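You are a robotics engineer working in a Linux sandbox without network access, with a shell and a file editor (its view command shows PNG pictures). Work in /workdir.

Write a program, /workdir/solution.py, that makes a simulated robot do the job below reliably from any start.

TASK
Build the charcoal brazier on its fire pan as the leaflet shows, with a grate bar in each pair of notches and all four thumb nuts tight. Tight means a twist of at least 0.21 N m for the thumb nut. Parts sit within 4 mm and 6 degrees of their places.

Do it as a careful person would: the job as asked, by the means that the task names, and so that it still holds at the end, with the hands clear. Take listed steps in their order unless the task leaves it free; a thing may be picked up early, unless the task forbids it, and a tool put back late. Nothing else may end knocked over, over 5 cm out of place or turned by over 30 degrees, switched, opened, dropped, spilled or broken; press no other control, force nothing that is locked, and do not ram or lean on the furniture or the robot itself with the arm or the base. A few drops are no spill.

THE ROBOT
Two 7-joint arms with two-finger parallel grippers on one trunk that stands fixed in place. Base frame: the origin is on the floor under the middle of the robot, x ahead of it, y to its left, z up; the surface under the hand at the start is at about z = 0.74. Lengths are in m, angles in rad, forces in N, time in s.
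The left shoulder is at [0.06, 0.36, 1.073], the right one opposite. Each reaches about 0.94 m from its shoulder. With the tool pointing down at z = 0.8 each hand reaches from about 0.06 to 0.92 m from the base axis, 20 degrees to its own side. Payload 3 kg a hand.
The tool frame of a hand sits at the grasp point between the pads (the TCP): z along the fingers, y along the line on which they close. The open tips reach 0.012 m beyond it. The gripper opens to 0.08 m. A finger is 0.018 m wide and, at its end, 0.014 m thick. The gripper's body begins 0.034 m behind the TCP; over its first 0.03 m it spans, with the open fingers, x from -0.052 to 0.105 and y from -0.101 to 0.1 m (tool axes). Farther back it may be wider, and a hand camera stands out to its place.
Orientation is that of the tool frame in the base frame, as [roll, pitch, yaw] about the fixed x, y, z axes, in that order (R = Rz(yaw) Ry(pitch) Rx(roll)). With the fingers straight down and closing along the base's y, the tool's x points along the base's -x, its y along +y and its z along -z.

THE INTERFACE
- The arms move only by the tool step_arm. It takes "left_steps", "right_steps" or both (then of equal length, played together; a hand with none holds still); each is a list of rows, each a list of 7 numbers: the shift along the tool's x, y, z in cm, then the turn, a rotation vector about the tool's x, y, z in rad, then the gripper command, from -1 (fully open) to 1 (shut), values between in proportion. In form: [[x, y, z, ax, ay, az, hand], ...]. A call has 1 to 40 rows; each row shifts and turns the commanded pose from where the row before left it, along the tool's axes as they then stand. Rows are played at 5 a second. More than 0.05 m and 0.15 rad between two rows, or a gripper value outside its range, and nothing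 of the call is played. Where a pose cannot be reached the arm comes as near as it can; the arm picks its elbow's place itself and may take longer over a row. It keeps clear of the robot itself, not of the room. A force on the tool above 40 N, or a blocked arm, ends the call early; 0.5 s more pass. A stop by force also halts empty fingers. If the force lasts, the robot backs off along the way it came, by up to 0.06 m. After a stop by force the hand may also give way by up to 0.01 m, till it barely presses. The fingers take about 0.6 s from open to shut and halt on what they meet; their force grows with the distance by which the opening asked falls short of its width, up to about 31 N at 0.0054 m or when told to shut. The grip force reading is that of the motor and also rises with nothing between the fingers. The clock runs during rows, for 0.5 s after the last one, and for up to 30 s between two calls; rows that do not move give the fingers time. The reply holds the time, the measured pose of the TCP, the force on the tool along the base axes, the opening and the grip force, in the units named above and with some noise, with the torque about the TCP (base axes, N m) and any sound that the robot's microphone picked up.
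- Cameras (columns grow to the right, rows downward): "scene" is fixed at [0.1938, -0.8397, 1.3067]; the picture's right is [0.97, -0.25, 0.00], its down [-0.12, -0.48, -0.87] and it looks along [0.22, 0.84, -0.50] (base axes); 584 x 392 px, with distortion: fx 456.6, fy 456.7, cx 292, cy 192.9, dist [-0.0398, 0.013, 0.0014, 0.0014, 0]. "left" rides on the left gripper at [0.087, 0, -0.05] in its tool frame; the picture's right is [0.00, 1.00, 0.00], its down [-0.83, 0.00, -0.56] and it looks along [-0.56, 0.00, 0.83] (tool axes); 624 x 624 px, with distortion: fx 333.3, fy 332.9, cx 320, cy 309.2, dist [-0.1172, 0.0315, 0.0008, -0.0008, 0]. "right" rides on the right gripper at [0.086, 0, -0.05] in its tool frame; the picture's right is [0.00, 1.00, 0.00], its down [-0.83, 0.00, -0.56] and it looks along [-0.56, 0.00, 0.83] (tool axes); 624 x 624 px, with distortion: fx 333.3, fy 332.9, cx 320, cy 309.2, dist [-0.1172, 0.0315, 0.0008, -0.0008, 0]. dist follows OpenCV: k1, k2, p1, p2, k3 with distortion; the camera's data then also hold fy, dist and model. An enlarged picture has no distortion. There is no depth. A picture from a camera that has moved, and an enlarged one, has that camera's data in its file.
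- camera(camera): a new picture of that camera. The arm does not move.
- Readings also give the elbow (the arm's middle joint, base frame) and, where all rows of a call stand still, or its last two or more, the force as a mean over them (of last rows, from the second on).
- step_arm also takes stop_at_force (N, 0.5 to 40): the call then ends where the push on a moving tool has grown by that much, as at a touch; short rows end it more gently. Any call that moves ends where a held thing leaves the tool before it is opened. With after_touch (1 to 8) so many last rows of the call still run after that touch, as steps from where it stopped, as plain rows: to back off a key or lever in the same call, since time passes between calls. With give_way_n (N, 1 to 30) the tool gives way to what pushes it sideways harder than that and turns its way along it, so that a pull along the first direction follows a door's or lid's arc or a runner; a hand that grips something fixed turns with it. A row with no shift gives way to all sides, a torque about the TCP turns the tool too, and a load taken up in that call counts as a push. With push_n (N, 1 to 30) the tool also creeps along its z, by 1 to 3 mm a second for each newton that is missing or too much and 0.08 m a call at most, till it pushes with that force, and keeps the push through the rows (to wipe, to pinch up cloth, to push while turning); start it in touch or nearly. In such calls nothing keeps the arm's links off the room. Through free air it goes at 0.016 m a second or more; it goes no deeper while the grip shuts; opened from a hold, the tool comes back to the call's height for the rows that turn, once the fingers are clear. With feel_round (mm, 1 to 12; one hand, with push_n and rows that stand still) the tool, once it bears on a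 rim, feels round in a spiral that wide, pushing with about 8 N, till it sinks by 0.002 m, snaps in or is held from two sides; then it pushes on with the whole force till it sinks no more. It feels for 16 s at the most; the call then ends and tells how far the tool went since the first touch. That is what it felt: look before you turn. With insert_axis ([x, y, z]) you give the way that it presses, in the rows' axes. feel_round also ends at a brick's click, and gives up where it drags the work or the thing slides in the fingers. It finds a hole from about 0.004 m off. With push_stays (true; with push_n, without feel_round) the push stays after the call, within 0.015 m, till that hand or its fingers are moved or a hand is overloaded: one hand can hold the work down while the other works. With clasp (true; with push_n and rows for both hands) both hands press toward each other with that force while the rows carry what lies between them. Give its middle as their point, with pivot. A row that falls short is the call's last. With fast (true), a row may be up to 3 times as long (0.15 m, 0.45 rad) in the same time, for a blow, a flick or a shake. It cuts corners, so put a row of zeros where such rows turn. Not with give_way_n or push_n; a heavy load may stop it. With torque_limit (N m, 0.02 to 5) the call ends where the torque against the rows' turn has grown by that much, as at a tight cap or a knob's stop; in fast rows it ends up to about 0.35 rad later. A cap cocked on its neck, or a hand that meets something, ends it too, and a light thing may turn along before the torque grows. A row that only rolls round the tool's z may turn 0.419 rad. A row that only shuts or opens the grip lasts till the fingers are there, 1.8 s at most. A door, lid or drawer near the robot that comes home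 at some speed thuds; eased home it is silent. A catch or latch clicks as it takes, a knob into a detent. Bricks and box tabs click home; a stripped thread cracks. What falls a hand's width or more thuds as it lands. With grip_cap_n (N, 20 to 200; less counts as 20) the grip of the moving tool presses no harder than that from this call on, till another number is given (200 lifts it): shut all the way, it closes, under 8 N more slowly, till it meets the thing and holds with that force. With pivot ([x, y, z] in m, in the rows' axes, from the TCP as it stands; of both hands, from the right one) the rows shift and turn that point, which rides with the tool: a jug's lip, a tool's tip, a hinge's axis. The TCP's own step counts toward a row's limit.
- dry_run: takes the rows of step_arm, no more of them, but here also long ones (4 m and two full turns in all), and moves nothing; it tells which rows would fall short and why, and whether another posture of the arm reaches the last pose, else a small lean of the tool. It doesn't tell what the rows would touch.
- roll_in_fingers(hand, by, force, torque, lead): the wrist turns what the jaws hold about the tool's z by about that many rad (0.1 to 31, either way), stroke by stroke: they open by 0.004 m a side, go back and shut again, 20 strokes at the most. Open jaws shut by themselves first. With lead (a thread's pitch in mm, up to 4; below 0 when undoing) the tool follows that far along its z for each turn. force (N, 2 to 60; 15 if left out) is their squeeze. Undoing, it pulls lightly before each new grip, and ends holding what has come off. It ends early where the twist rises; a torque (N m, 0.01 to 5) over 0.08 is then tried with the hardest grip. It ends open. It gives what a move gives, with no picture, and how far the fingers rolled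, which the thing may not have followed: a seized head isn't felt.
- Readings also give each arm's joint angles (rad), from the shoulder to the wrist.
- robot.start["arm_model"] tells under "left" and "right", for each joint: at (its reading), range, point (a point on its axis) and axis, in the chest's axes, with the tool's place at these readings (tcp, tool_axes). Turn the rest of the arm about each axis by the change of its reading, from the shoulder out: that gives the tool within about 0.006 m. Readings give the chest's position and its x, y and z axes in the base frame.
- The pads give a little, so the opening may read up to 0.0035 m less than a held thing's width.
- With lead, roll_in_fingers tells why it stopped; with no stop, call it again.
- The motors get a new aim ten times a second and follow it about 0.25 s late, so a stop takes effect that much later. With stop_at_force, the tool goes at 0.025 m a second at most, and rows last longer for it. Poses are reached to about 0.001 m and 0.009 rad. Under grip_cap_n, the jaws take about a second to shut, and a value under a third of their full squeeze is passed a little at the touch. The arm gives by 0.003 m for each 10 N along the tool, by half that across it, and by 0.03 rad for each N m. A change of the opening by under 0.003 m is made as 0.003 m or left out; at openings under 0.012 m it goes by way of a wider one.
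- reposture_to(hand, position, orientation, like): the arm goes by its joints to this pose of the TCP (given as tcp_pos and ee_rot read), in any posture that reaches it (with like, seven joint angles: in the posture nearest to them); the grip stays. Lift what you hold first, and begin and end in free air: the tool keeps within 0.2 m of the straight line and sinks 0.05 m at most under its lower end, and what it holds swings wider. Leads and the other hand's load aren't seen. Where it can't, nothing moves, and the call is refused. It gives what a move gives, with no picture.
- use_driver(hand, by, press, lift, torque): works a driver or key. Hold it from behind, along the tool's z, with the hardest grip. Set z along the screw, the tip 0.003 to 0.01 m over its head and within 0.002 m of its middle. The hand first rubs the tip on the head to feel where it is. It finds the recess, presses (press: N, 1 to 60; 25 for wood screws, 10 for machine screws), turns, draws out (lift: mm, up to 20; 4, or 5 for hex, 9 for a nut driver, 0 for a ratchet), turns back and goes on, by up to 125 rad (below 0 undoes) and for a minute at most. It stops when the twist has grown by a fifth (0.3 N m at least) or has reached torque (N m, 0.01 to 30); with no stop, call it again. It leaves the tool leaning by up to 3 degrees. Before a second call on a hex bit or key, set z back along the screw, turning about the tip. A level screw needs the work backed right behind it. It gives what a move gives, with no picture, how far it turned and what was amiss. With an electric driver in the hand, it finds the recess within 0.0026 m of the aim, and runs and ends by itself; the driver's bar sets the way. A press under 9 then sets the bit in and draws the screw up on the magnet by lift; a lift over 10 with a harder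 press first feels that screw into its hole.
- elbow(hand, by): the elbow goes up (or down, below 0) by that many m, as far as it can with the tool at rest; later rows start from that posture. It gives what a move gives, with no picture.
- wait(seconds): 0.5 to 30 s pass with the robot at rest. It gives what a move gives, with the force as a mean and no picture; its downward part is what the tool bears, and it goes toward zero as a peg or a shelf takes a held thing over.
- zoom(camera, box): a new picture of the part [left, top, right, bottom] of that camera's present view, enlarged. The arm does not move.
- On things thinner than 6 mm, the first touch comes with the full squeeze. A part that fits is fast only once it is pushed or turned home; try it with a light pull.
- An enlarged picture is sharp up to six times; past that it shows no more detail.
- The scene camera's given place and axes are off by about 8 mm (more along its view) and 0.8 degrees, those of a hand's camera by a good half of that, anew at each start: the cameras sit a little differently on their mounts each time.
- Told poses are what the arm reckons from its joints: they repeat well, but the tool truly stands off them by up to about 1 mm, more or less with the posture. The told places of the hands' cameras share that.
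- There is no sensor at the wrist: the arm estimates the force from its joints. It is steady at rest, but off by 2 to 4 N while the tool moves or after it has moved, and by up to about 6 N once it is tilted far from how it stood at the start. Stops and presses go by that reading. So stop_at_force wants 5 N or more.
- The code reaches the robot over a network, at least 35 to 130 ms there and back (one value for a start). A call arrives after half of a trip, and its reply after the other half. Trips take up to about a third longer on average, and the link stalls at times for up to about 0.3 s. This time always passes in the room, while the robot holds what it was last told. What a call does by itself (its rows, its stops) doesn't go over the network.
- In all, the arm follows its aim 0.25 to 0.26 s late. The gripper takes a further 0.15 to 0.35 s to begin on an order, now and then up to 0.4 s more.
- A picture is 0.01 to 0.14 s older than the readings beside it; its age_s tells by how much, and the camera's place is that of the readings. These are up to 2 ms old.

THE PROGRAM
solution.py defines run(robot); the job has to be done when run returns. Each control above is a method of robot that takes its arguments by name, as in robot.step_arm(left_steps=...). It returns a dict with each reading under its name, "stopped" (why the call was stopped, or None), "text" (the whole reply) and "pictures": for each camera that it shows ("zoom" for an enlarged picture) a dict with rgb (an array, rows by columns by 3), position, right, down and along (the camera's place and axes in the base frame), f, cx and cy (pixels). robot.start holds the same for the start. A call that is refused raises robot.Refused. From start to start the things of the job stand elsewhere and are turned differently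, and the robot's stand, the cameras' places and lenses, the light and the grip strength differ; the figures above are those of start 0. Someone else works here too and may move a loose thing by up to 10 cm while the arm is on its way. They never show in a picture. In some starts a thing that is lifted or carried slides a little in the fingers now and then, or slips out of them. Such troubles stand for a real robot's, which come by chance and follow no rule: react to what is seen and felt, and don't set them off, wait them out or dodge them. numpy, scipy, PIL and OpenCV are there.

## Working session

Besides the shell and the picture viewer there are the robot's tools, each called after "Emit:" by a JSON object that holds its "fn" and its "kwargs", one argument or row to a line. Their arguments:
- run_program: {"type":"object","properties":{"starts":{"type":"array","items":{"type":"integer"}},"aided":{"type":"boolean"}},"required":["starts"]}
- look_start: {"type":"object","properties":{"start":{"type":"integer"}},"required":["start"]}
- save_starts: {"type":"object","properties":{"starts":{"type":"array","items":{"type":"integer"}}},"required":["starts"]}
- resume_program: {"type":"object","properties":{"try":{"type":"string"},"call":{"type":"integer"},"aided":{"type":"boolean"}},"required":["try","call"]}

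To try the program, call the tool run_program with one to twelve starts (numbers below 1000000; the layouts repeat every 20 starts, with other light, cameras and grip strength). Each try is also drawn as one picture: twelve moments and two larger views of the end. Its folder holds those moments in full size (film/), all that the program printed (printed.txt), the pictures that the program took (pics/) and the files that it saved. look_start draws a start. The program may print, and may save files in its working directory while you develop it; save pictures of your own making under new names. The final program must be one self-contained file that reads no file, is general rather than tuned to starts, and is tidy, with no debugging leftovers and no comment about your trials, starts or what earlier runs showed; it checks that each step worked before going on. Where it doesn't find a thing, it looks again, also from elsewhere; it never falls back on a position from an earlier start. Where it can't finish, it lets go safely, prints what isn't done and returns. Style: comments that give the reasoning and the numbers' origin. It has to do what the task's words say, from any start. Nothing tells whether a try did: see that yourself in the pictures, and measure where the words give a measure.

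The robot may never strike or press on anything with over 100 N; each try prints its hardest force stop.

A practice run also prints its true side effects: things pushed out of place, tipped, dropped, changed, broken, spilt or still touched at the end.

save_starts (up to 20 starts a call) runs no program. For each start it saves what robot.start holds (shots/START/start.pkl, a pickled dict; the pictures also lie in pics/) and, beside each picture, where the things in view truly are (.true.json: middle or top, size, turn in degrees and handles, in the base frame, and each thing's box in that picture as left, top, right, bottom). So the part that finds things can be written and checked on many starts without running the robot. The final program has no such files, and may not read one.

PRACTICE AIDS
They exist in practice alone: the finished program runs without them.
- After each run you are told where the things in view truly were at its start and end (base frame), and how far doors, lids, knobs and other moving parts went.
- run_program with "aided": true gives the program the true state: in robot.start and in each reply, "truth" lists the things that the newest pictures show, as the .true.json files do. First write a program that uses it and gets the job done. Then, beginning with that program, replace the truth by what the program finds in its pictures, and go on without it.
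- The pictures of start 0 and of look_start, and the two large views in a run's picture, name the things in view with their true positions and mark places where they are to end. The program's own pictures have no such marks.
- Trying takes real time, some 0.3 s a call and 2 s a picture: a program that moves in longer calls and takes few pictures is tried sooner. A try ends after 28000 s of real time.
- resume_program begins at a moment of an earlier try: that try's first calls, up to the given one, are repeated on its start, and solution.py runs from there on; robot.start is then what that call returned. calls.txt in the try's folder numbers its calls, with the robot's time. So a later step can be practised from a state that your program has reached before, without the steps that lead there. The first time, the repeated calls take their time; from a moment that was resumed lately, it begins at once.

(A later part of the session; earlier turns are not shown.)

```bash
cd /workdir; ls runs/004_start1/pics/*.png | tr '\n' ' '; cat > mont.py <<'EOF'
import sys, cv2, numpy as np
out=sys.argv[1]; n=int(sys.argv[2]); sz=int(sys.argv[3])
ims=[]
for f in sys.argv[4:]:
    im=cv2.imread(f); h,w=im.shape[:2]; k=sz/max(h,w)
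    im=cv2.resize(im,None,fx=k,fy=k,interpolation=cv2.INTER_AREA if k<1 else cv2.INTER_CUBIC)
    c=np.zeros((sz,sz,3),np.uint8); c[:im.shape[0],:im.shape[1]]=im[:sz,:sz]
    cv2.putText(c,f.split('/')[-1][:-4],(5,18),0,0.55,(0,0,255),2); ims.append(c)
while len(ims)%n: ims.append(ims[0]*0)
cv2.imwrite(out,np.vstack([np.hstack(ims[i:i+n]) for i in range(0,len(ims),n)]))
EOF
P=runs/004_start1/pics; python3 mont.py tmp/a.png 2 624 $P/00[3-6]_zoom.png;  python3 mont.py tmp/b.png 3 624 $P/00[8-9]*.png $P/01[0-2]*.png $P/002*.png
```

```text
runs/004_start1/pics/000_left.png runs/004_start1/pics/000_right.png runs/004_start1/pics/000_scene.png runs/004_start1/pics/002_left.png runs/004_start1/pics/003_zoom.png runs/004_start1/pics/004_zoom.png runs/004_start1/pics/005_zoom.png runs/004_start1/pics/006_zoom.png runs/004_start1/pics/008_left.png runs/004_start1/pics/009_zoom.png runs/004_start1/pics/010_zoom.png runs/004_start1/pics/011_zoom.png runs/004_start1/pics/012_zoom.png runs/004_start1/pics/015_left.png runs/004_start1/pics/016_zoom.png runs/004_start1/pics/017_left.png runs/004_start1/pics/018_zoom.png runs/004_start1/pics/020_left.png runs/004_start1/pics/021_zoom.png runs/004_start1/pics/023_left.png runs/004_start1/pics/026_right.png runs/004_start1/pics/028_right.png runs/004_start1/pics/029_zoom.png runs/004_start1/pics/030_right.png runs/004_start1/pics/031_zoom.png runs/004_start1/pics/034_right.png runs/004_start1/pics/035_zoom.png runs/004_start1/pics/038_right.png runs/004_start1/pics/039_zoom.png 
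```

View /workdir/tmp/a.png

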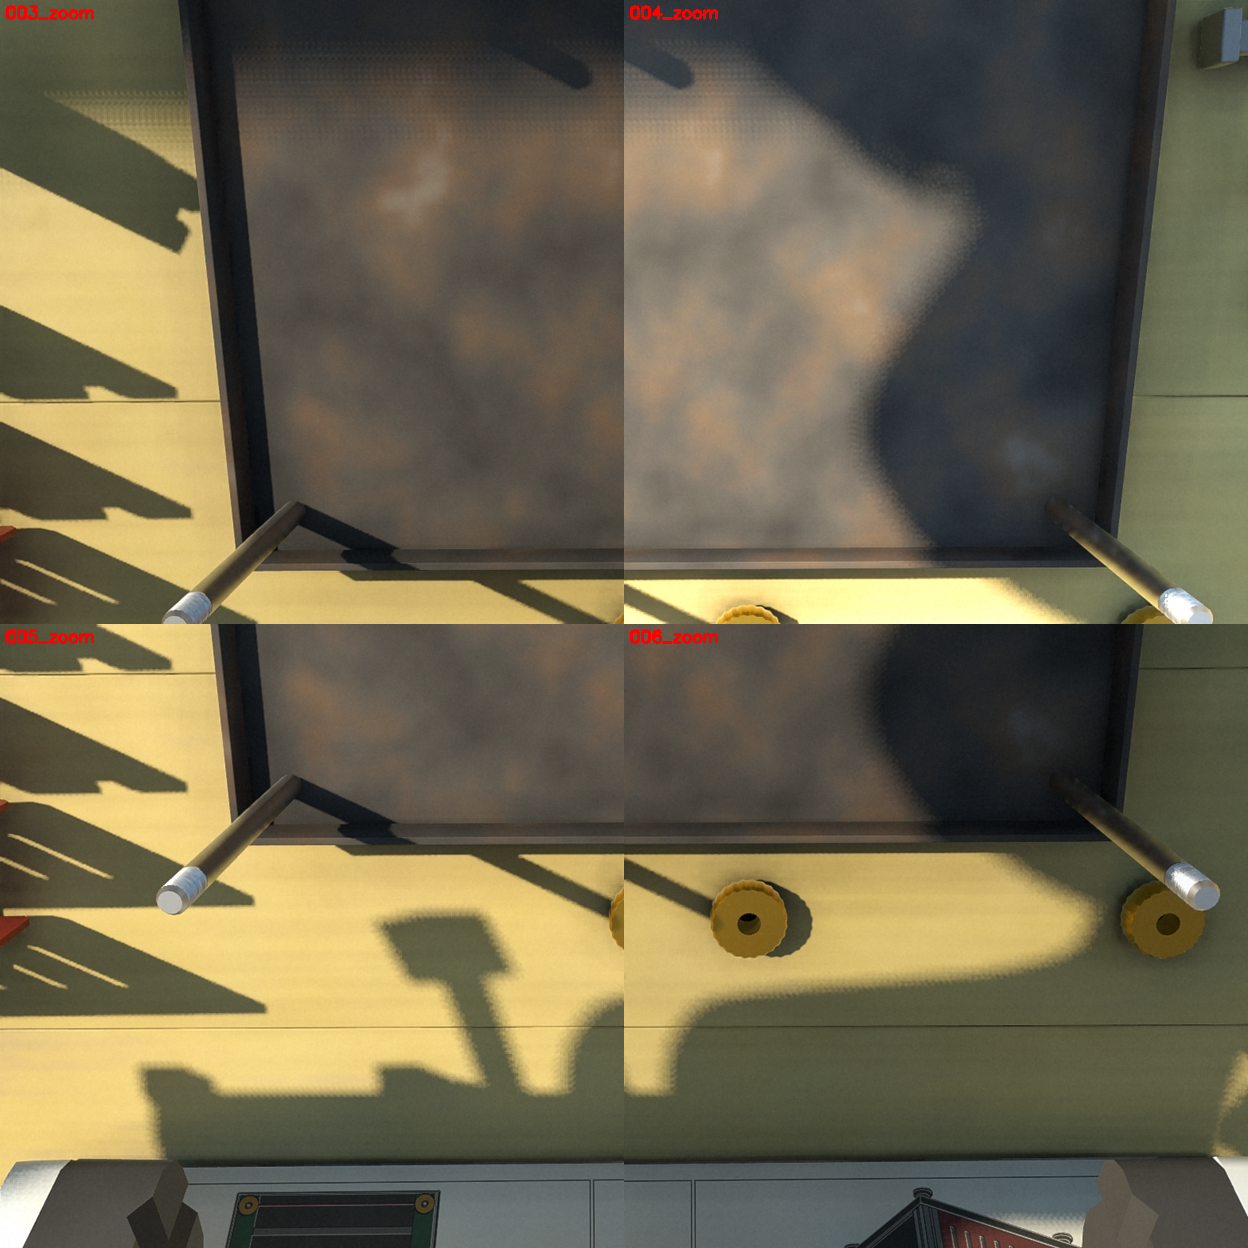

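View /workdir/tmp/b.png

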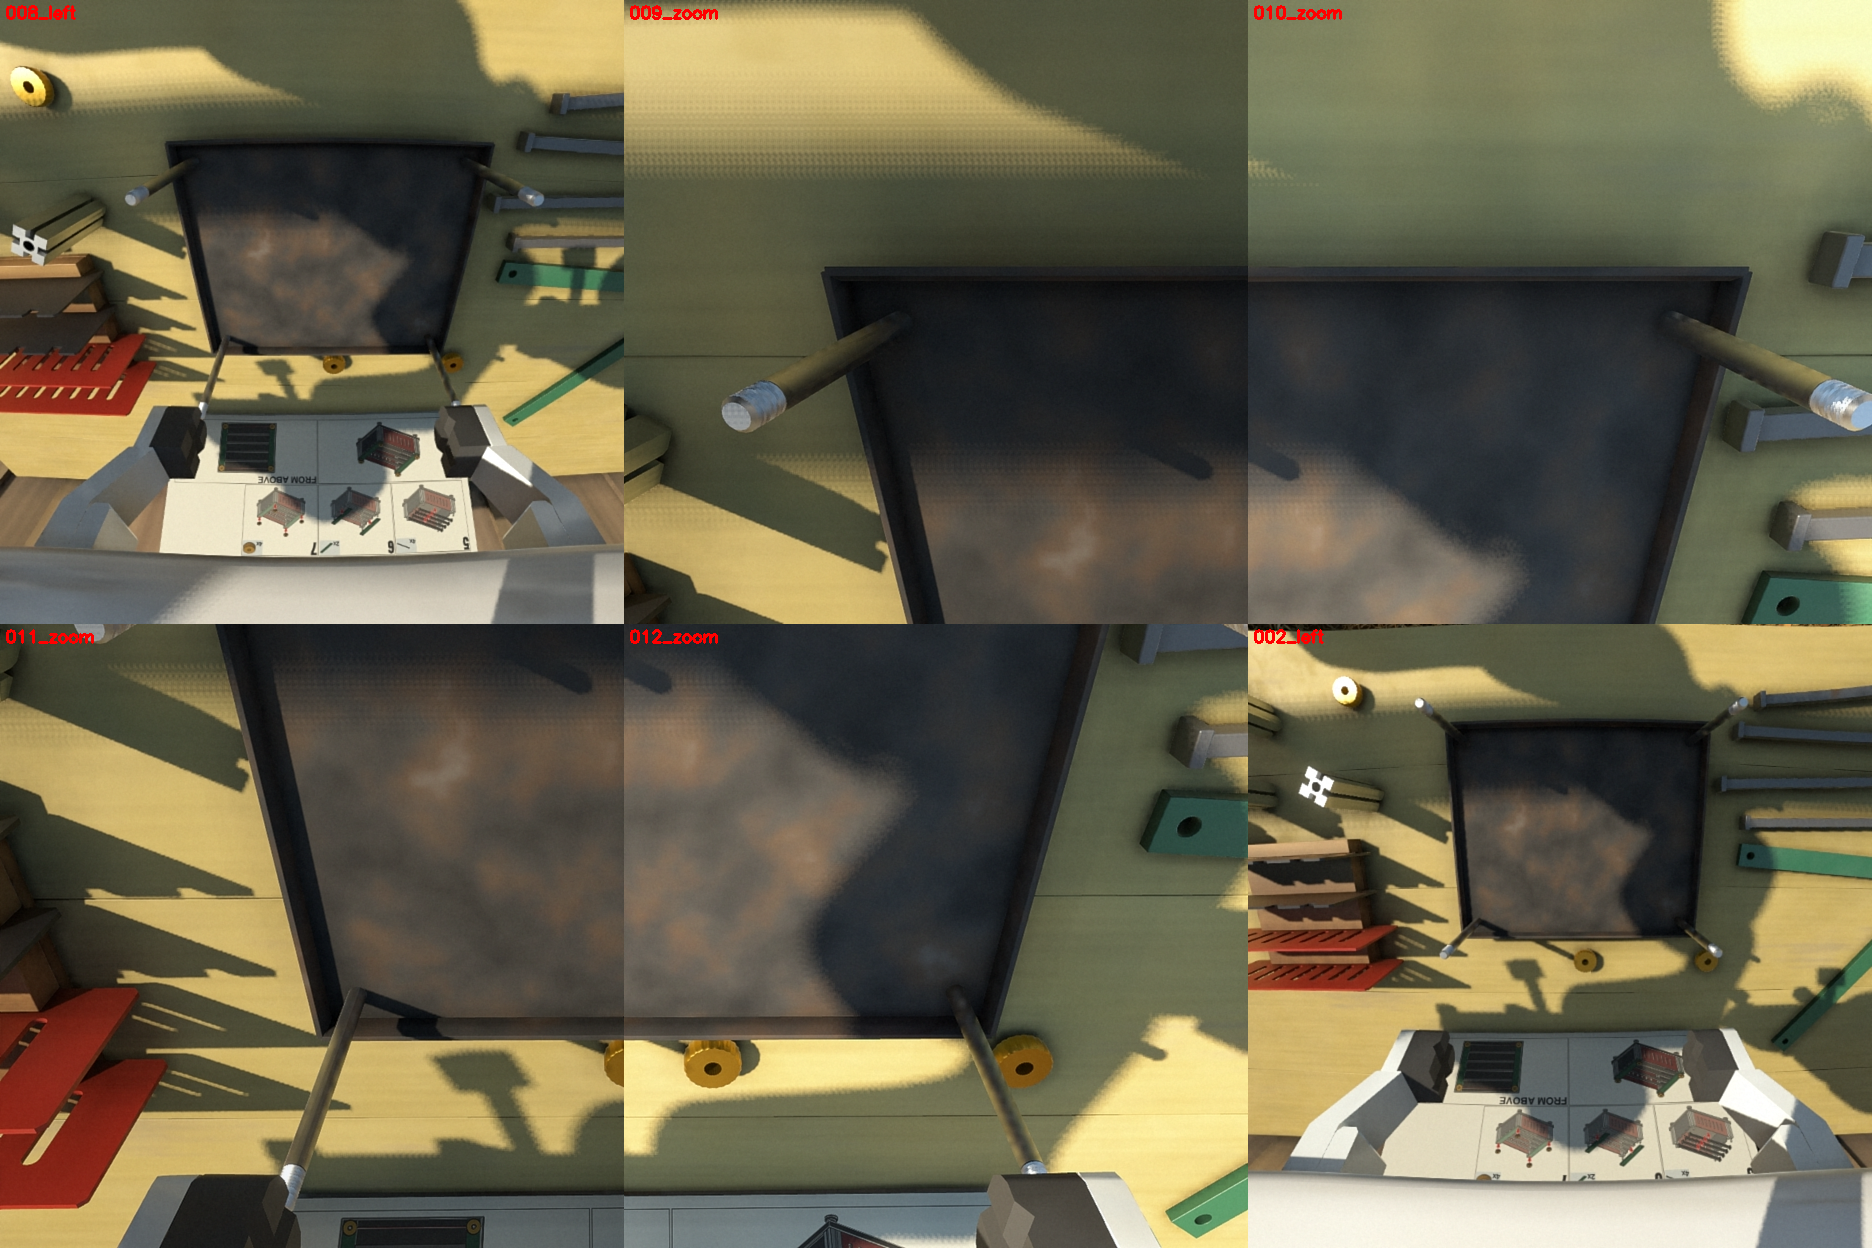

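```bash
cd /workdir; P=runs/004_start1/pics; python3 mont.py tmp/a.png 3 624 $P/015*.png $P/016*.png $P/018*.png $P/020*.png $P/021*.png $P/023*.png;  python3 mont.py tmp/b.png 3 624 $P/026*.png $P/028*.png $P/029*.png $P/031*.png $P/035*.png $P/039*.png
```

```text
(no output)
```

View /workdir/tmp/a.png

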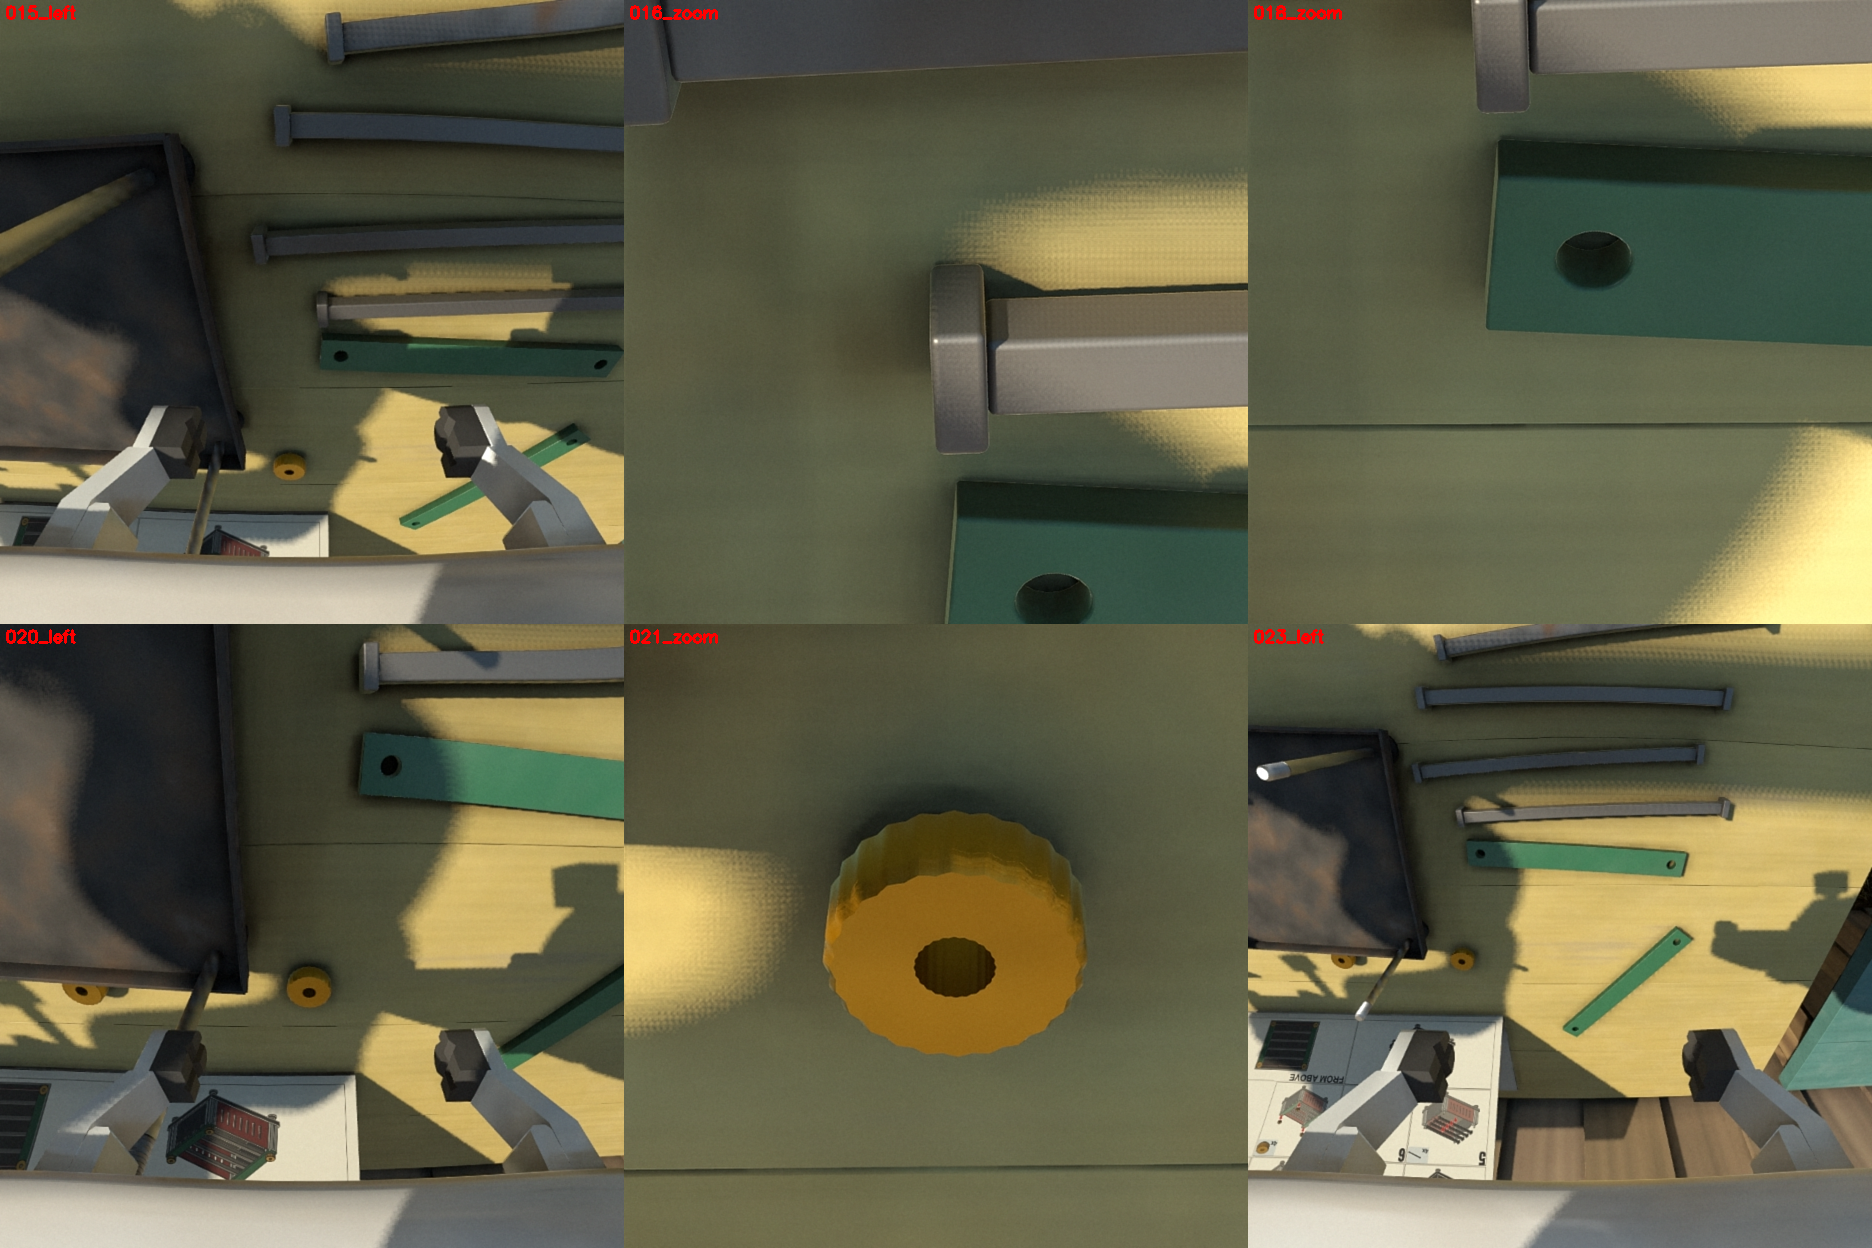

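View /workdir/tmp/b.png

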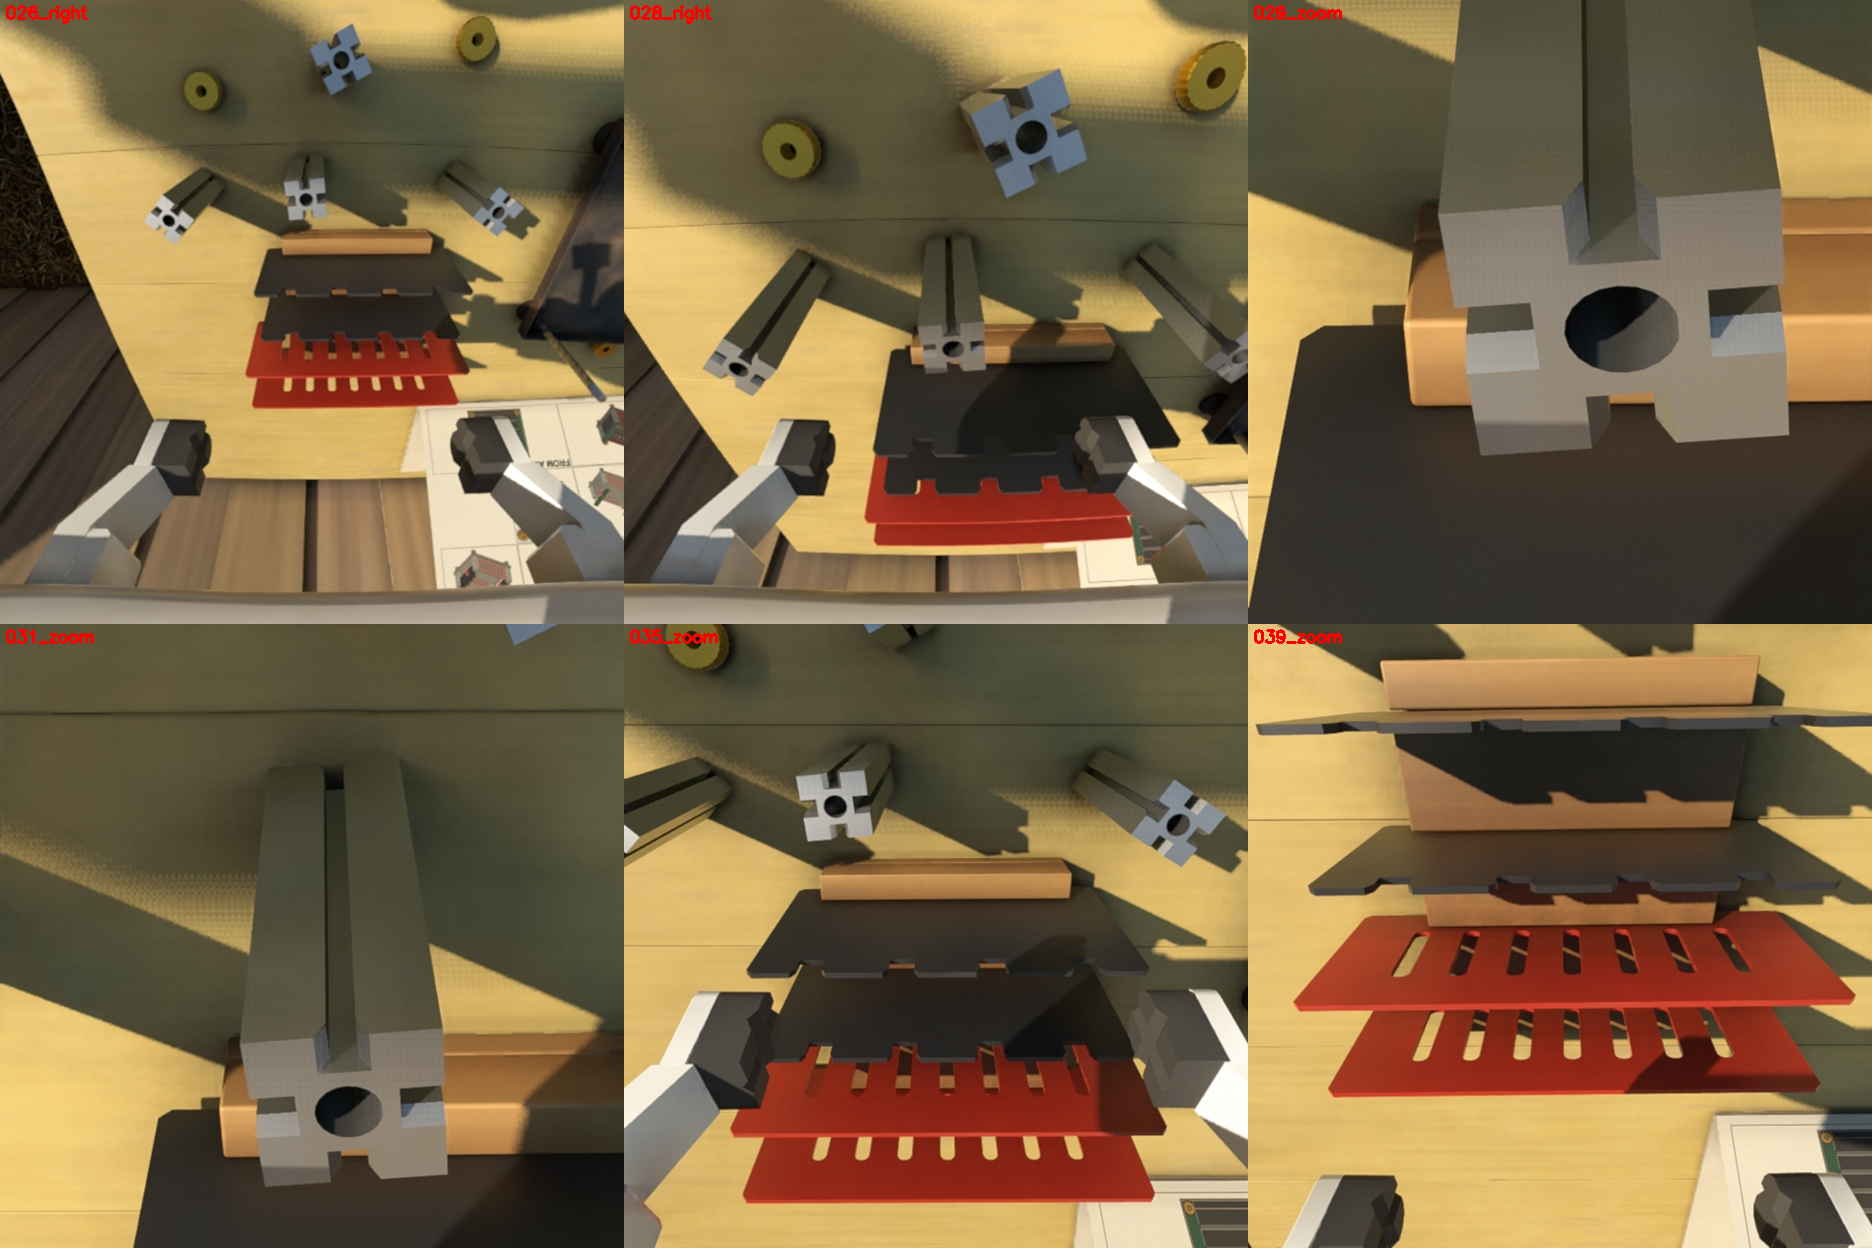

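```bash
cd /workdir; cat > tl.py <<'EOF'
import json, cv2, numpy as np
def load(f):
    f=f.replace('.png','')
    d=json.load(open(f+'.json')); d['rgb']=cv2.imread(f+'.png')[:,:,::-1].copy()
    for k in ('position','right','down','along'): d[k]=np.array(d[k])
    return d
def ray(d,uv):
    K=np.array([[d['f'],0,d['cx']],[0,d.get('fy',d['f']),d['cy']],[0,0,1]])
    n=cv2.undistortPointsIter(np.array([[uv]],float),K,np.array(d.get('dist',[0,0,0,0,0]),float),None,None,(3,50,1e-9))[0,0]
    v=n[0]*d['right']+n[1]*d['down']+d['along']
    return d['position'],v/np.linalg.norm(v)
def tri(rays):
    A=np.zeros((3,3));b=np.zeros(3)
    for o,v in rays:
        M=np.eye(3)-np.outer(v,v);A+=M;b+=M@o
    return np.linalg.solve(A,b)
def onz(d,uv,z):
    o,v=ray(d,uv); return o+v*(z-o[2])/v[2]
EOF
python3 -c "
from tl import *
P='runs/004_start1/pics/'
a=load(P+'002_left');b=load(P+'008_left');c=load(P+'023_left')
print(tri([ray(a,(171,79)),ray(b,(131,199))]))
print(tri([ray(a,(495,78)),ray(b,(539,200))]))
print(tri([ray(a,(495,78)),ray(c,(15,149))]))
for u in [(171,79),(495,78),(198,330),(470,328)]: print(onz(a,u,0.875))
print(onz(c,(113,391),0.875))
import pickle
for s in range(20):
    d=pickle.load(open(f'shots/{s}/start.pkl','rb'))
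    p=d['pictures']['right']; print(s,p['f'],p['cx'],p['cy'],p['fy'],p['dist'], set(t['foot_top_z'][0] for t in json.load(open(f'shots/{s}/pics/000_scene.true.json'))['things']))
"; python3 -c "import torch" ; pip list 2>/dev/null | head -50; which gcc g++ cc
```

```text
[ 0.36197355 -0.00258403  0.87133327]
[0.36091731 0.22279841 0.87243784]
[0.3709526  0.22849882 0.86488895]
[ 0.36321464 -0.00128412  0.875     ]
[0.36216443 0.22082868 0.875     ]
[0.54582767 0.00163669 0.875     ]
[0.54449863 0.22165719 0.875     ]
[0.56094491 0.23368215 0.875     ]
0 333.3 320.0 309.2 332.9 [-0.1172  0.0315  0.0008 -0.0008  0.    ] {0.74, 0.748}
1 333.3 320.0 309.2 332.9 [-0.1172  0.0315  0.0008 -0.0008  0.    ] {0.74, 0.748}
2 333.3 320.0 309.2 332.9 [-0.1172  0.0315  0.0008 -0.0008  0.    ] {0.74, 0.748}
3 333.3 320.0 309.2 332.9 [-0.1172  0.0315  0.0008 -0.0008  0.    ] {0.74, 0.748}
4 333.3 320.0 309.2 332.9 [-0.1172  0.0315  0.0008 -0.0008  0.    ] {0.74, 0.748}
5 333.3 320.0 309.2 332.9 [-0.1172  0.0315  0.0008 -0.0008  0.    ] {0.74, 0.748}
6 333.3 320.0 309.2 332.9 [-0.1172  0.0315  0.0008 -0.0008  0.    ] {0.74, 0.748}
7 333.3 320.0 309.2 332.9 [-0.1172  0.0315  0.0008 -0.0008  0.    ] {0.74, 0.748}
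8 333.3 320.0 309.2 332.9 [-0.1172  0.0315  0.0008 -0.0008  0.    ] {0.74, 0.748}
9 333.3 320.0 309.2 332.9 [-0.1172  0.0315  0.0008 -0.0008  0.    ] {0.74, 0.748}
10 333.3 320.0 309.2 332.9 [-0.1172  0.0315  0.0008 -0.0008  0.    ] {0.74, 0.748}
11 333.3 320.0 309.2 332.9 [-0.1172  0.0315  0.0008 -0.0008  0.    ] {0.74, 0.748}
12 333.3 320.0 309.2 332.9 [-0.1172  0.0315  0.0008 -0.0008  0.    ] {0.74, 0.748}
13 333.3 320.0 309.2 332.9 [-0.1172  0.0315  0.0008 -0.0008  0.    ] {0.74, 0.748}
14 333.3 320.0 309.2 332.9 [-0.1172  0.0315  0.0008 -0.0008  0.    ] {0.74, 0.748}
15 333.3 320.0 309.2 332.9 [-0.1172  0.0315  0.0008 -0.0008  0.    ] {0.74, 0.748}
16 333.3 320.0 309.2 332.9 [-0.1172  0.0315  0.0008 -0.0008  0.    ] {0.74, 0.748}
17 333.3 320.0 309.2 332.9 [-0.1172  0.0315  0.0008 -0.0008  0.    ] {0.74, 0.748}
18 333.3 320.0 309.2 332.9 [-0.1172  0.0315  0.0008 -0.0008  0.    ] {0.74, 0.748}
19 333.3 320.0 309.2 332.9 [-0.1172  0.0315  0.0008 -0.0008  0.    ] {0.74, 0.748}Traceback (most recent call last):
  File "<string>", line 1, in <module>
    import torch
ModuleNotFoundError: No module named 'torch'
which: no gcc in (/usr/local/sbin:/usr/local/bin:/usr/sbin:/usr/bin:/sbin:/bin)
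which: no g++ in (/usr/local/sbin:/usr/local/bin:/usr/sbin:/usr/bin:/sbin:/bin)
which: no cc in (/usr/local/sbin:/usr/local/bin:/usr/sbin:/usr/bin:/sbin:/bin)
```

```bash
cd /workdir; cat > lib0.py <<'EOF'
import numpy as np, cv2, pickle
from scipy.spatial.transform import Rotation as Rot
np.set_printoptions(precision=4, suppress=True, linewidth=200)
LOG=[]
def Rdown(yaw, tilt=0.0, lean=0.0):
    # yaw = direction of the tool's x (camera side) in the base frame
    return Rot.from_euler('ZYX', [yaw, tilt, lean]).as_matrix() @ np.diag([1., -1., -1.])

class H:
    def __init__(s, robot, name):
        s.r, s.n = robot, name
        s.upd(robot.start); s.g = -1 + 2*(0.08-robot.start[name+'_width'])/0.08 if robot.start[name+'_grasp_force']<5 else 1
        s.g=max(s.g,-1)
        s.cp, s.cR = s.p.copy(), s.R.copy()
    def upd(s, rep):
        s.p = np.array(rep[s.n + '_tcp_pos']); s.R = Rot.from_euler('xyz', rep[s.n + '_ee_rot']).as_matrix(); s.rep = rep
    def go(s, p, R=None, step=0.04, still=0, quiet=False, **kw):
        p = np.array(p, float)
        if R is None: R=s.cR
        rv = Rot.from_matrix(s.cR.T @ R).as_rotvec()
        n = int(max(1, np.ceil(np.linalg.norm(p - s.cp) / step), np.ceil(np.linalg.norm(rv) / 0.14)))
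        rows = []; Rc = s.cR
        for i in range(n):
            rows.append(list(Rc.T @ (p - s.cp) / n * 100) + list(rv / n) + [s.g])
            Rc = Rc @ Rot.from_rotvec(rv / n).as_matrix()
        rows += [[0]*6+[s.g]]*still
        rep = s.r.step_arm(**{s.n + '_steps': rows}, **kw)
        s.upd(rep); s.cp, s.cR = p, R
        if not quiet: print(s.n[0], 't%.1f'%rep['time_s'], p, 'err mm', np.round((s.p-p)*1000,1), 'mrad', np.round(Rot.from_matrix(s.R@R.T).as_rotvec()*1000), rep['stopped'] or '', 'F',rep[s.n+'_contact_force'], 'w',rep[s.n+'_width'], rep[s.n+'_grasp_force'])
        if rep['stopped']: s.cp, s.cR = s.p.copy(), s.R.copy()
        return rep
    def grip(s, w, **kw):
        s.g = 1 - 2*w/0.08
        return s.go(s.cp, **kw)
    def cam(s, tag=''):
        pic = s.r.camera(camera=s.n)['pictures'][s.n]; s.pic=pic
        LOG.append(dict(pic, tag=tag, hand=s.n, p=s.p.copy(), R=s.R.copy(), w=s.rep[s.n+'_width'], q=s.rep[s.n+'_joint angles']))
        return pic
    def zoom_at(s, pt, half, tag='', fresh=False):
        if fresh: s.cam()
        pic=s.pic
        d = np.array(pt) - pic['position']
        x, y, z = d @ pic['right'], d @ pic['down'], d @ pic['along']
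        x /= z; y /= z
        u, v = pic['f']*x + pic['cx'], pic['f']*y + pic['cy']
        if not (0<u<624 and 0<v<624): return
        u=np.clip(u,half,624-half); v=np.clip(v,half,624-half)
        z = s.r.zoom(camera=s.n, box=[int(u-half), int(v-half), int(u+half), int(v+half)])['pictures']['zoom']
        LOG.append(dict(z, tag=tag, hand=s.n, p=s.p.copy(), R=s.R.copy(), w=s.rep[s.n+'_width'], q=s.rep[s.n+'_joint angles'], box=[int(u-half), int(v-half), int(u+half), int(v+half)]))
        return z
def save():
    pickle.dump(LOG, open('log.pkl','wb'))
EOF
cat lib0.py > solution.py; cat >> solution.py <<'EOF'
def run(robot):
    L, Rr = H(robot, 'left'), H(robot, 'right')
    C=np.array([0.455,0.11,0.872])
    studs=[C+[a*0.095,b*0.115,0] for a in (-1,1) for b in (-1,1)]
    def views(h, yaws):
        for yaw,tilt,d,z in yaws:
            e=np.array([np.cos(yaw),np.sin(yaw),0])
            h.go(C*[1,1,0]+e*d+[0,0,z], Rdown(yaw,tilt), still=2)
            print(h.rep[h.n+'_joint angles'])
            h.cam('pan')
            for i,p in enumerate(studs): h.zoom_at(p,52,'stud%d'%i)
    views(L,[(np.pi,0,0.07,1.07),(np.pi,-0.5,-0.04,1.07),(np.pi/2,0,0.07,1.07),(np.pi/2,-0.5,-0.04,1.07),(np.pi,0,0.07,1.15),(1.4*np.pi,0,0.07,1.07)])
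    L.go([0.45,0.11,1.05],Rdown(np.pi))
    # small moves
    for d in ([.001,0,0],[.001,0,0],[-.0005,0,0],[0,.0005,0],[0,.001,0],[0,0,-.001],[0,0,0],[0,0,-0.05],[0,0,0]):
        L.go(L.cp+d)
    L.go([0.35,0.45,1.1],Rdown(np.pi))
    views(Rr,[(np.pi,0,0.07,1.07),(np.pi,-0.5,-0.04,1.07),(-np.pi/2,0,0.07,1.07),(-np.pi/2,-0.5,-0.04,1.07),(np.pi,0,0.07,1.15),(0.6*np.pi,0,0.07,1.07)])
    Rr.go([0.45,0.0,1.1],Rdown(np.pi))
    for w in (0.08,0.04,0.026,0.0):
        Rr.grip(w,still=4); Rr.cam('fingers')
    save()
EOF
```

```text
(no output)
```

Emit:
{"fn": "run_program", "kwargs": {
  "starts": [1],
  "aided": true
}}

```text
start 1: the program ran to its end; ended at 65 s after 92 calls; force stops 0; side effects: none; picture: runs/005_start1/film.png
truly, at the start (base frame, m): grooved post middle [0.4, -0.129, 0.785], turned -32.0 degrees; grate bar middle [0.293, 0.426, 0.748], turned -84.0 degrees; grooved post middle [0.393, -0.263, 0.785], turned 95.0 degrees; grate bar middle [0.338, 0.405, 0.748], turned -90.0 degrees; grooved post middle [0.406, -0.359, 0.785], turned -45.0 degrees; grate bar middle [0.387, 0.39, 0.748], turned 93.0 degrees; grooved post middle [0.313, -0.241, 0.785], turned -63.0 degrees; grate bar middle [0.43, 0.422, 0.748], turned -88.0 degrees; vented wind plate middle [0.556, -0.218, 0.791], turned -89.0 degrees; notched side plate middle [0.466, -0.219, 0.791], turned -89.0 degrees; top rail middle [0.478, 0.408, 0.744], turned -94.0 degrees; vented wind plate middle [0.601, -0.217, 0.791], turned -89.0 degrees; notched side plate middle [0.511, -0.218, 0.791], turned -89.0 degrees; top rail middle [0.654, 0.467, 0.744], turned 142.0 degrees; thumb nut middle [0.602, 0.273, 0.747], turned -60.0 degrees; thumb nut middle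 [0.601, 0.119, 0.747], turned -126.0 degrees
truly, at the end (base frame, m): grooved post middle [0.4, -0.129, 0.785], turned -32.0 degrees; grate bar middle [0.293, 0.426, 0.748], turned -84.0 degrees; grooved post middle [0.393, -0.263, 0.785], turned 95.0 degrees; grate bar middle [0.338, 0.405, 0.748], turned -90.0 degrees; grooved post middle [0.406, -0.359, 0.785], turned -45.0 degrees; grate bar middle [0.387, 0.39, 0.748], turned 93.0 degrees; grooved post middle [0.313, -0.241, 0.785], turned -63.0 degrees; grate bar middle [0.43, 0.422, 0.748], turned -88.0 degrees; vented wind plate middle [0.556, -0.218, 0.791], turned -89.0 degrees; notched side plate middle [0.466, -0.219, 0.791], turned -89.0 degrees; top rail middle [0.478, 0.408, 0.744], turned -94.0 degrees; vented wind plate middle [0.601, -0.217, 0.791], turned -89.0 degrees; notched side plate middle [0.511, -0.218, 0.791], turned -89.0 degrees; top rail middle [0.654, 0.467, 0.744], turned 142.0 degrees; thumb nut middle [0.602, 0.273, 0.747], turned -60.0 degrees; thumb nut middle [0.327, -0.345, 0.747], turned -171.0 degrees
[-4.  0. -2.]  F [0.4, 0.8, 0.1] w 0.0801 0.0
l t22.5 [0.451 0.11  1.05 ] err mm [0.4 0.2 0. ] mrad [-4. -0.  2.]  F [0.1, 0.3, 0.2] w 0.0801 0.0
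l t23.4 [0.452 0.11  1.05 ] err mm [0.1 0.9 0.1] mrad [-4. -0.  2.]  F [0.0, 0.5, 0.4] w 0.0801 0.0
l t24.2 [0.4515 0.11   1.05  ] err mm [-0.2  0.1  0. ] mrad [-4. -0.  2.]  F [0.6, 0.6, 0.9] w 0.0801 0.1
l t25.2 [0.4515 0.1105 1.05  ] err mm [0.6 0.4 0.1] mrad [-4. -0.  2.]  F [0.4, 0.7, 0.5] w 0.0801 0.1
l t26.0 [0.4515 0.1115 1.05  ] err mm [0.  0.2 0. ] mrad [-4. -0.  2.]  F [0.7, 0.5, 1.0] w 0.0801 0.1
l t26.9 [0.4515 0.1115 1.049 ] err mm [ 0.1  0.2 -0. ] mrad [-4. -0.  2.]  F [0.5, 0.4, 1.2] w 0.0801 0.0
l t27.7 [0.4515 0.1115 1.049 ] err mm [ 0.2  0.2 -0. ] mrad [-4. -0.  2.]  F [0.6, 0.4, 1.1] w 0.0801 0.1
l t28.7 [0.4515 0.1115 0.999 ] err mm [-0.2  0.3  0.2] mrad [-4. -0.  0.]  F [0.8, 0.8, 0.4] w 0.0801 0.0
l t29.6 [0.4515 0.1115 0.999 ] err mm [-0.1  0.1  0.3] mrad [-4. -0.  0.]  F [1.1, 0.7, -0.1] w 0.0801 0.0
l t32.2 [0.35 0.45 1.1 ] err mm [-1.   0.9  0.1] mrad [-7. -2. -1.]  F [1.5, -0.6, -1.3] w 0.0801 0.0
r t35.6 [0.385 0.11  1.07 ] err mm [-0.6 -0.   0.1] mrad [ 0. -0. -2.]  F [1.1, 0.5, 0.9] w 0.0801 0.1
[0.389, 0.086, 0.592, 1.983, -0.054, 1.089, 1.005]
r t38.4 [0.495 0.11  1.07 ] err mm [-0.4  0.4  0.3] mrad [ 1. -4. -2.]  F [2.3, 0.4, 2.3] w 0.0801 0.1
[0.351, 0.606, 0.529, 1.274, 0.075, 1.665, 0.843]
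r t42.5 [0.455 0.04  1.07 ] err mm [0.1 0.1 0.8] mrad [ 0. -1.  2.]  F [0.7, 0.5, -0.7] w 0.0801 0.0
[0.096, 0.059, 0.709, 2.014, -0.044, 1.084, -0.749]
r t45.1 [0.455 0.15  1.07 ] err mm [-0.3  0.8  0.5] mrad [ 1. -3. -0.]  F [0.7, -1.6, 0.8] w 0.0801 0.0
[0.627, 0.712, 0.62, 1.108, -0.59, 1.89, -0.41]
r t49.2 [0.385 0.11  1.15 ] err mm [-0.2 -0.4  0.6] mrad [ 2. -3.  6.]  F [1.3, 1.3, 0.3] w 0.0801 0.0
[0.375, 0.031, 0.6, 1.831, -0.019, 1.281, 0.976]
r t53.1 [0.4334 0.1766 1.07  ] err mm [-0.9  0.3  0.4] mrad [-0.  2.  2.]  F [0.3, 0.3, 0.1] w 0.0801 0.1
[1.51, 0.391, -0.644, 1.628, 0.248, 1.208, 2.066]
r t56.3 [0.45 0.   1.1 ] err mm [-0.7  0.4 -0.4] mrad [2. 5. 4.]  F [0.5, 1.4, 0.9] w 0.0801 0.1
r t57.9 [0.45 0.   1.1 ] err mm [-0.6  0.6 -0.3] mrad [ 2.  5. -2.]  F [-0.2, 0.9, 1.6] w 0.0801 0.0
r t60.5 [0.45 0.   1.1 ] err mm [-0.6  0.6 -0.3] mrad [ 2.  5. -2.]  F [-0.1, 0.9, 1.6] w 0.04 0.0
r t62.5 [0.45 0.   1.1 ] err mm [-0.6  0.6 -0.3] mrad [ 2.  5. -2.]  F [-0.2, 0.6, 1.7] w 0.026 0.0
r t64.7 [0.45 0.   1.1 ] err mm [-0.6  0.7 -0.3] mrad [ 2.  5. -2.]  F [0.0, 0.8, 1.6] w 0.0 17.2
```

```bash
cd /workdir; ls runs/005_start1; head -30 runs/005_start1/printed.txt; cat > lv.py <<'EOF'
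import sys, pickle, cv2, numpy as np
def mont(ims,n,sz,out,labels=None):
    o=[]
    for i,im in enumerate(ims):
        if im.ndim==2: im=np.dstack([im]*3)
        h,w=im.shape[:2]; k=sz/max(h,w)
        im=cv2.resize(np.ascontiguousarray(im[:,:,::-1]),None,fx=k,fy=k,interpolation=cv2.INTER_AREA if k<1 else cv2.INTER_CUBIC)
        c=np.zeros((sz,sz,3),np.uint8); c[:im.shape[0],:im.shape[1]]=im[:sz,:sz]
        cv2.putText(c,labels[i] if labels else str(i),(3,14),0,0.45,(0,0,255),1); o.append(c)
    while len(o)%n: o.append(o[0]*0)
    cv2.imwrite(out,np.vstack([np.hstack(o[i:i+n]) for i in range(0,len(o),n)]))
if __name__=='__main__':
    L=pickle.load(open(sys.argv[1],'rb')); tag=sys.argv[2]
    S=[(i,l) for i,l in enumerate(L) if l['tag'].startswith(tag)]
    mont([l['rgb'] for i,l in S],int(sys.argv[3]),int(sys.argv[4]),sys.argv[5],[f"{i} {l['tag']}" for i,l in S])
EOF
python3 lv.py runs/005_start1/log.pkl stud 8 200 tmp/a.png;python3 lv.py runs/005_start1/log.pkl pan 4 400 tmp/b.png
```

```text
calls.txt
film
film.png
log.pkl
pics
printed.txt
solution.py
l t1.6 [0.385 0.11  1.07 ] err mm [ 0.   0.2 -0.4] mrad [ 0. -2.  1.]  F [0.7, 0.6, 0.2] w 0.0801 0.1
[0.504, -0.421, 0.141, 2.506, 0.065, 1.054, 0.602]
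l t4.2 [0.495 0.11  1.07 ] err mm [-0.2 -0.1 -0.6] mrad [-7. -1. -3.]  F [1.9, -0.6, -1.4] w 0.0801 0.1
[0.428, 0.143, 0.009, 1.855, 0.206, 1.6, 0.389]
l t8.3 [0.455 0.18  1.07 ] err mm [ 0.6  0.2 -0.4] mrad [ 3. -2. -2.]  F [1.3, 0.4, 0.3] w 0.0801 0.2
[0.471, -0.337, -0.04, 2.435, -0.019, 1.044, -1.129]
l t10.9 [0.455 0.07  1.07 ] err mm [ 0.1  0.1 -0.4] mrad [-4.  1.  2.]  F [0.9, 0.4, 0.7] w 0.0801 0.1
[0.553, 0.033, 0.22, 2.012, -0.356, 1.466, -0.689]
l t15.0 [0.385 0.11  1.15 ] err mm [ 0.1  0.2 -0.1] mrad [2. 0. 2.]  F [1.3, -0.3, 0.3] w 0.0801 0.0
[0.45, -0.476, 0.175, 2.34, 0.082, 1.274, 0.583]
l t18.6 [0.4334 0.0434 1.07  ] err mm [0.1 0.2 0.2] mrad [0. 2. 2.]  F [1.6, 0.9, -0.6] w 0.0801 0.0
[0.257, -0.185, 0.428, 2.264, 0.091, 1.051, 1.892]
l t21.7 [0.45 0.11 1.05] err mm [-0.1  0.5 -0.1] mrad [-4.  0. -2.]  F [0.4, 0.8, 0.1] w 0.0801 0.0
l t22.5 [0.451 0.11  1.05 ] err mm [0.4 0.2 0. ] mrad [-4. -0.  2.]  F [0.1, 0.3, 0.2] w 0.0801 0.0
l t23.4 [0.452 0.11  1.05 ] err mm [0.1 0.9 0.1] mrad [-4. -0.  2.]  F [0.0, 0.5, 0.4] w 0.0801 0.0
l t24.2 [0.4515 0.11   1.05  ] err mm [-0.2  0.1  0. ] mrad [-4. -0.  2.]  F [0.6, 0.6, 0.9] w 0.0801 0.1
l t25.2 [0.4515 0.1105 1.05  ] err mm [0.6 0.4 0.1] mrad [-4. -0.  2.]  F [0.4, 0.7, 0.5] w 0.0801 0.1
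l t26.0 [0.4515 0.1115 1.05  ] err mm [0.  0.2 0. ] mrad [-4. -0.  2.]  F [0.7, 0.5, 1.0] w 0.0801 0.1
l t26.9 [0.4515 0.1115 1.049 ] err mm [ 0.1  0.2 -0. ] mrad [-4. -0.  2.]  F [0.5, 0.4, 1.2] w 0.0801 0.0
l t27.7 [0.4515 0.1115 1.049 ] err mm [ 0.2  0.2 -0. ] mrad [-4. -0.  2.]  F [0.6, 0.4, 1.1] w 0.0801 0.1
l t28.7 [0.4515 0.1115 0.999 ] err mm [-0.2  0.3  0.2] mrad [-4. -0.  0.]  F [0.8, 0.8, 0.4] w 0.0801 0.0
l t29.6 [0.4515 0.1115 0.999 ] err mm [-0.1  0.1  0.3] mrad [-4. -0.  0.]  F [1.1, 0.7, -0.1] w 0.0801 0.0
l t32.2 [0.35 0.45 1.1 ] err mm [-1.   0.9  0.1] mrad [-7. -2. -1.]  F [1.5, -0.6, -1.3] w 0.0801 0.0
r t35.6 [0.385 0.11  1.07 ] err mm [-0.6 -0.   0.1] mrad [ 0. -0. -2.]  F [1.1, 0.5, 0.9] w 0.0801 0.1
[0.389, 0.086, 0.592, 1.983, -0.054, 1.089, 1.005]
r t38.4 [0.495 0.11  1.07 ] err mm [-0.4  0.4  0.3] mrad [ 1. -4. -2.]  F [2.3, 0.4, 2.3] w 0.0801 0.1
[0.351, 0.606, 0.529, 1.274, 0.075, 1.665, 0.843]
r t42.5 [0.455 0.04  1.07 ] err mm [0.1 0.1 0.8] mrad [ 0. -1.  2.]  F [0.7, 0.5, -0.7] w 0.0801 0.0
[0.096, 0.059, 0.709, 2.014, -0.044, 1.084, -0.749]
r t45.1 [0.455 0.15  1.07 ] err mm [-0.3  0.8  0.5] mrad [ 1. -3. -0.]  F [0.7, -1.6, 0.8] w 0.0801 0.0
```

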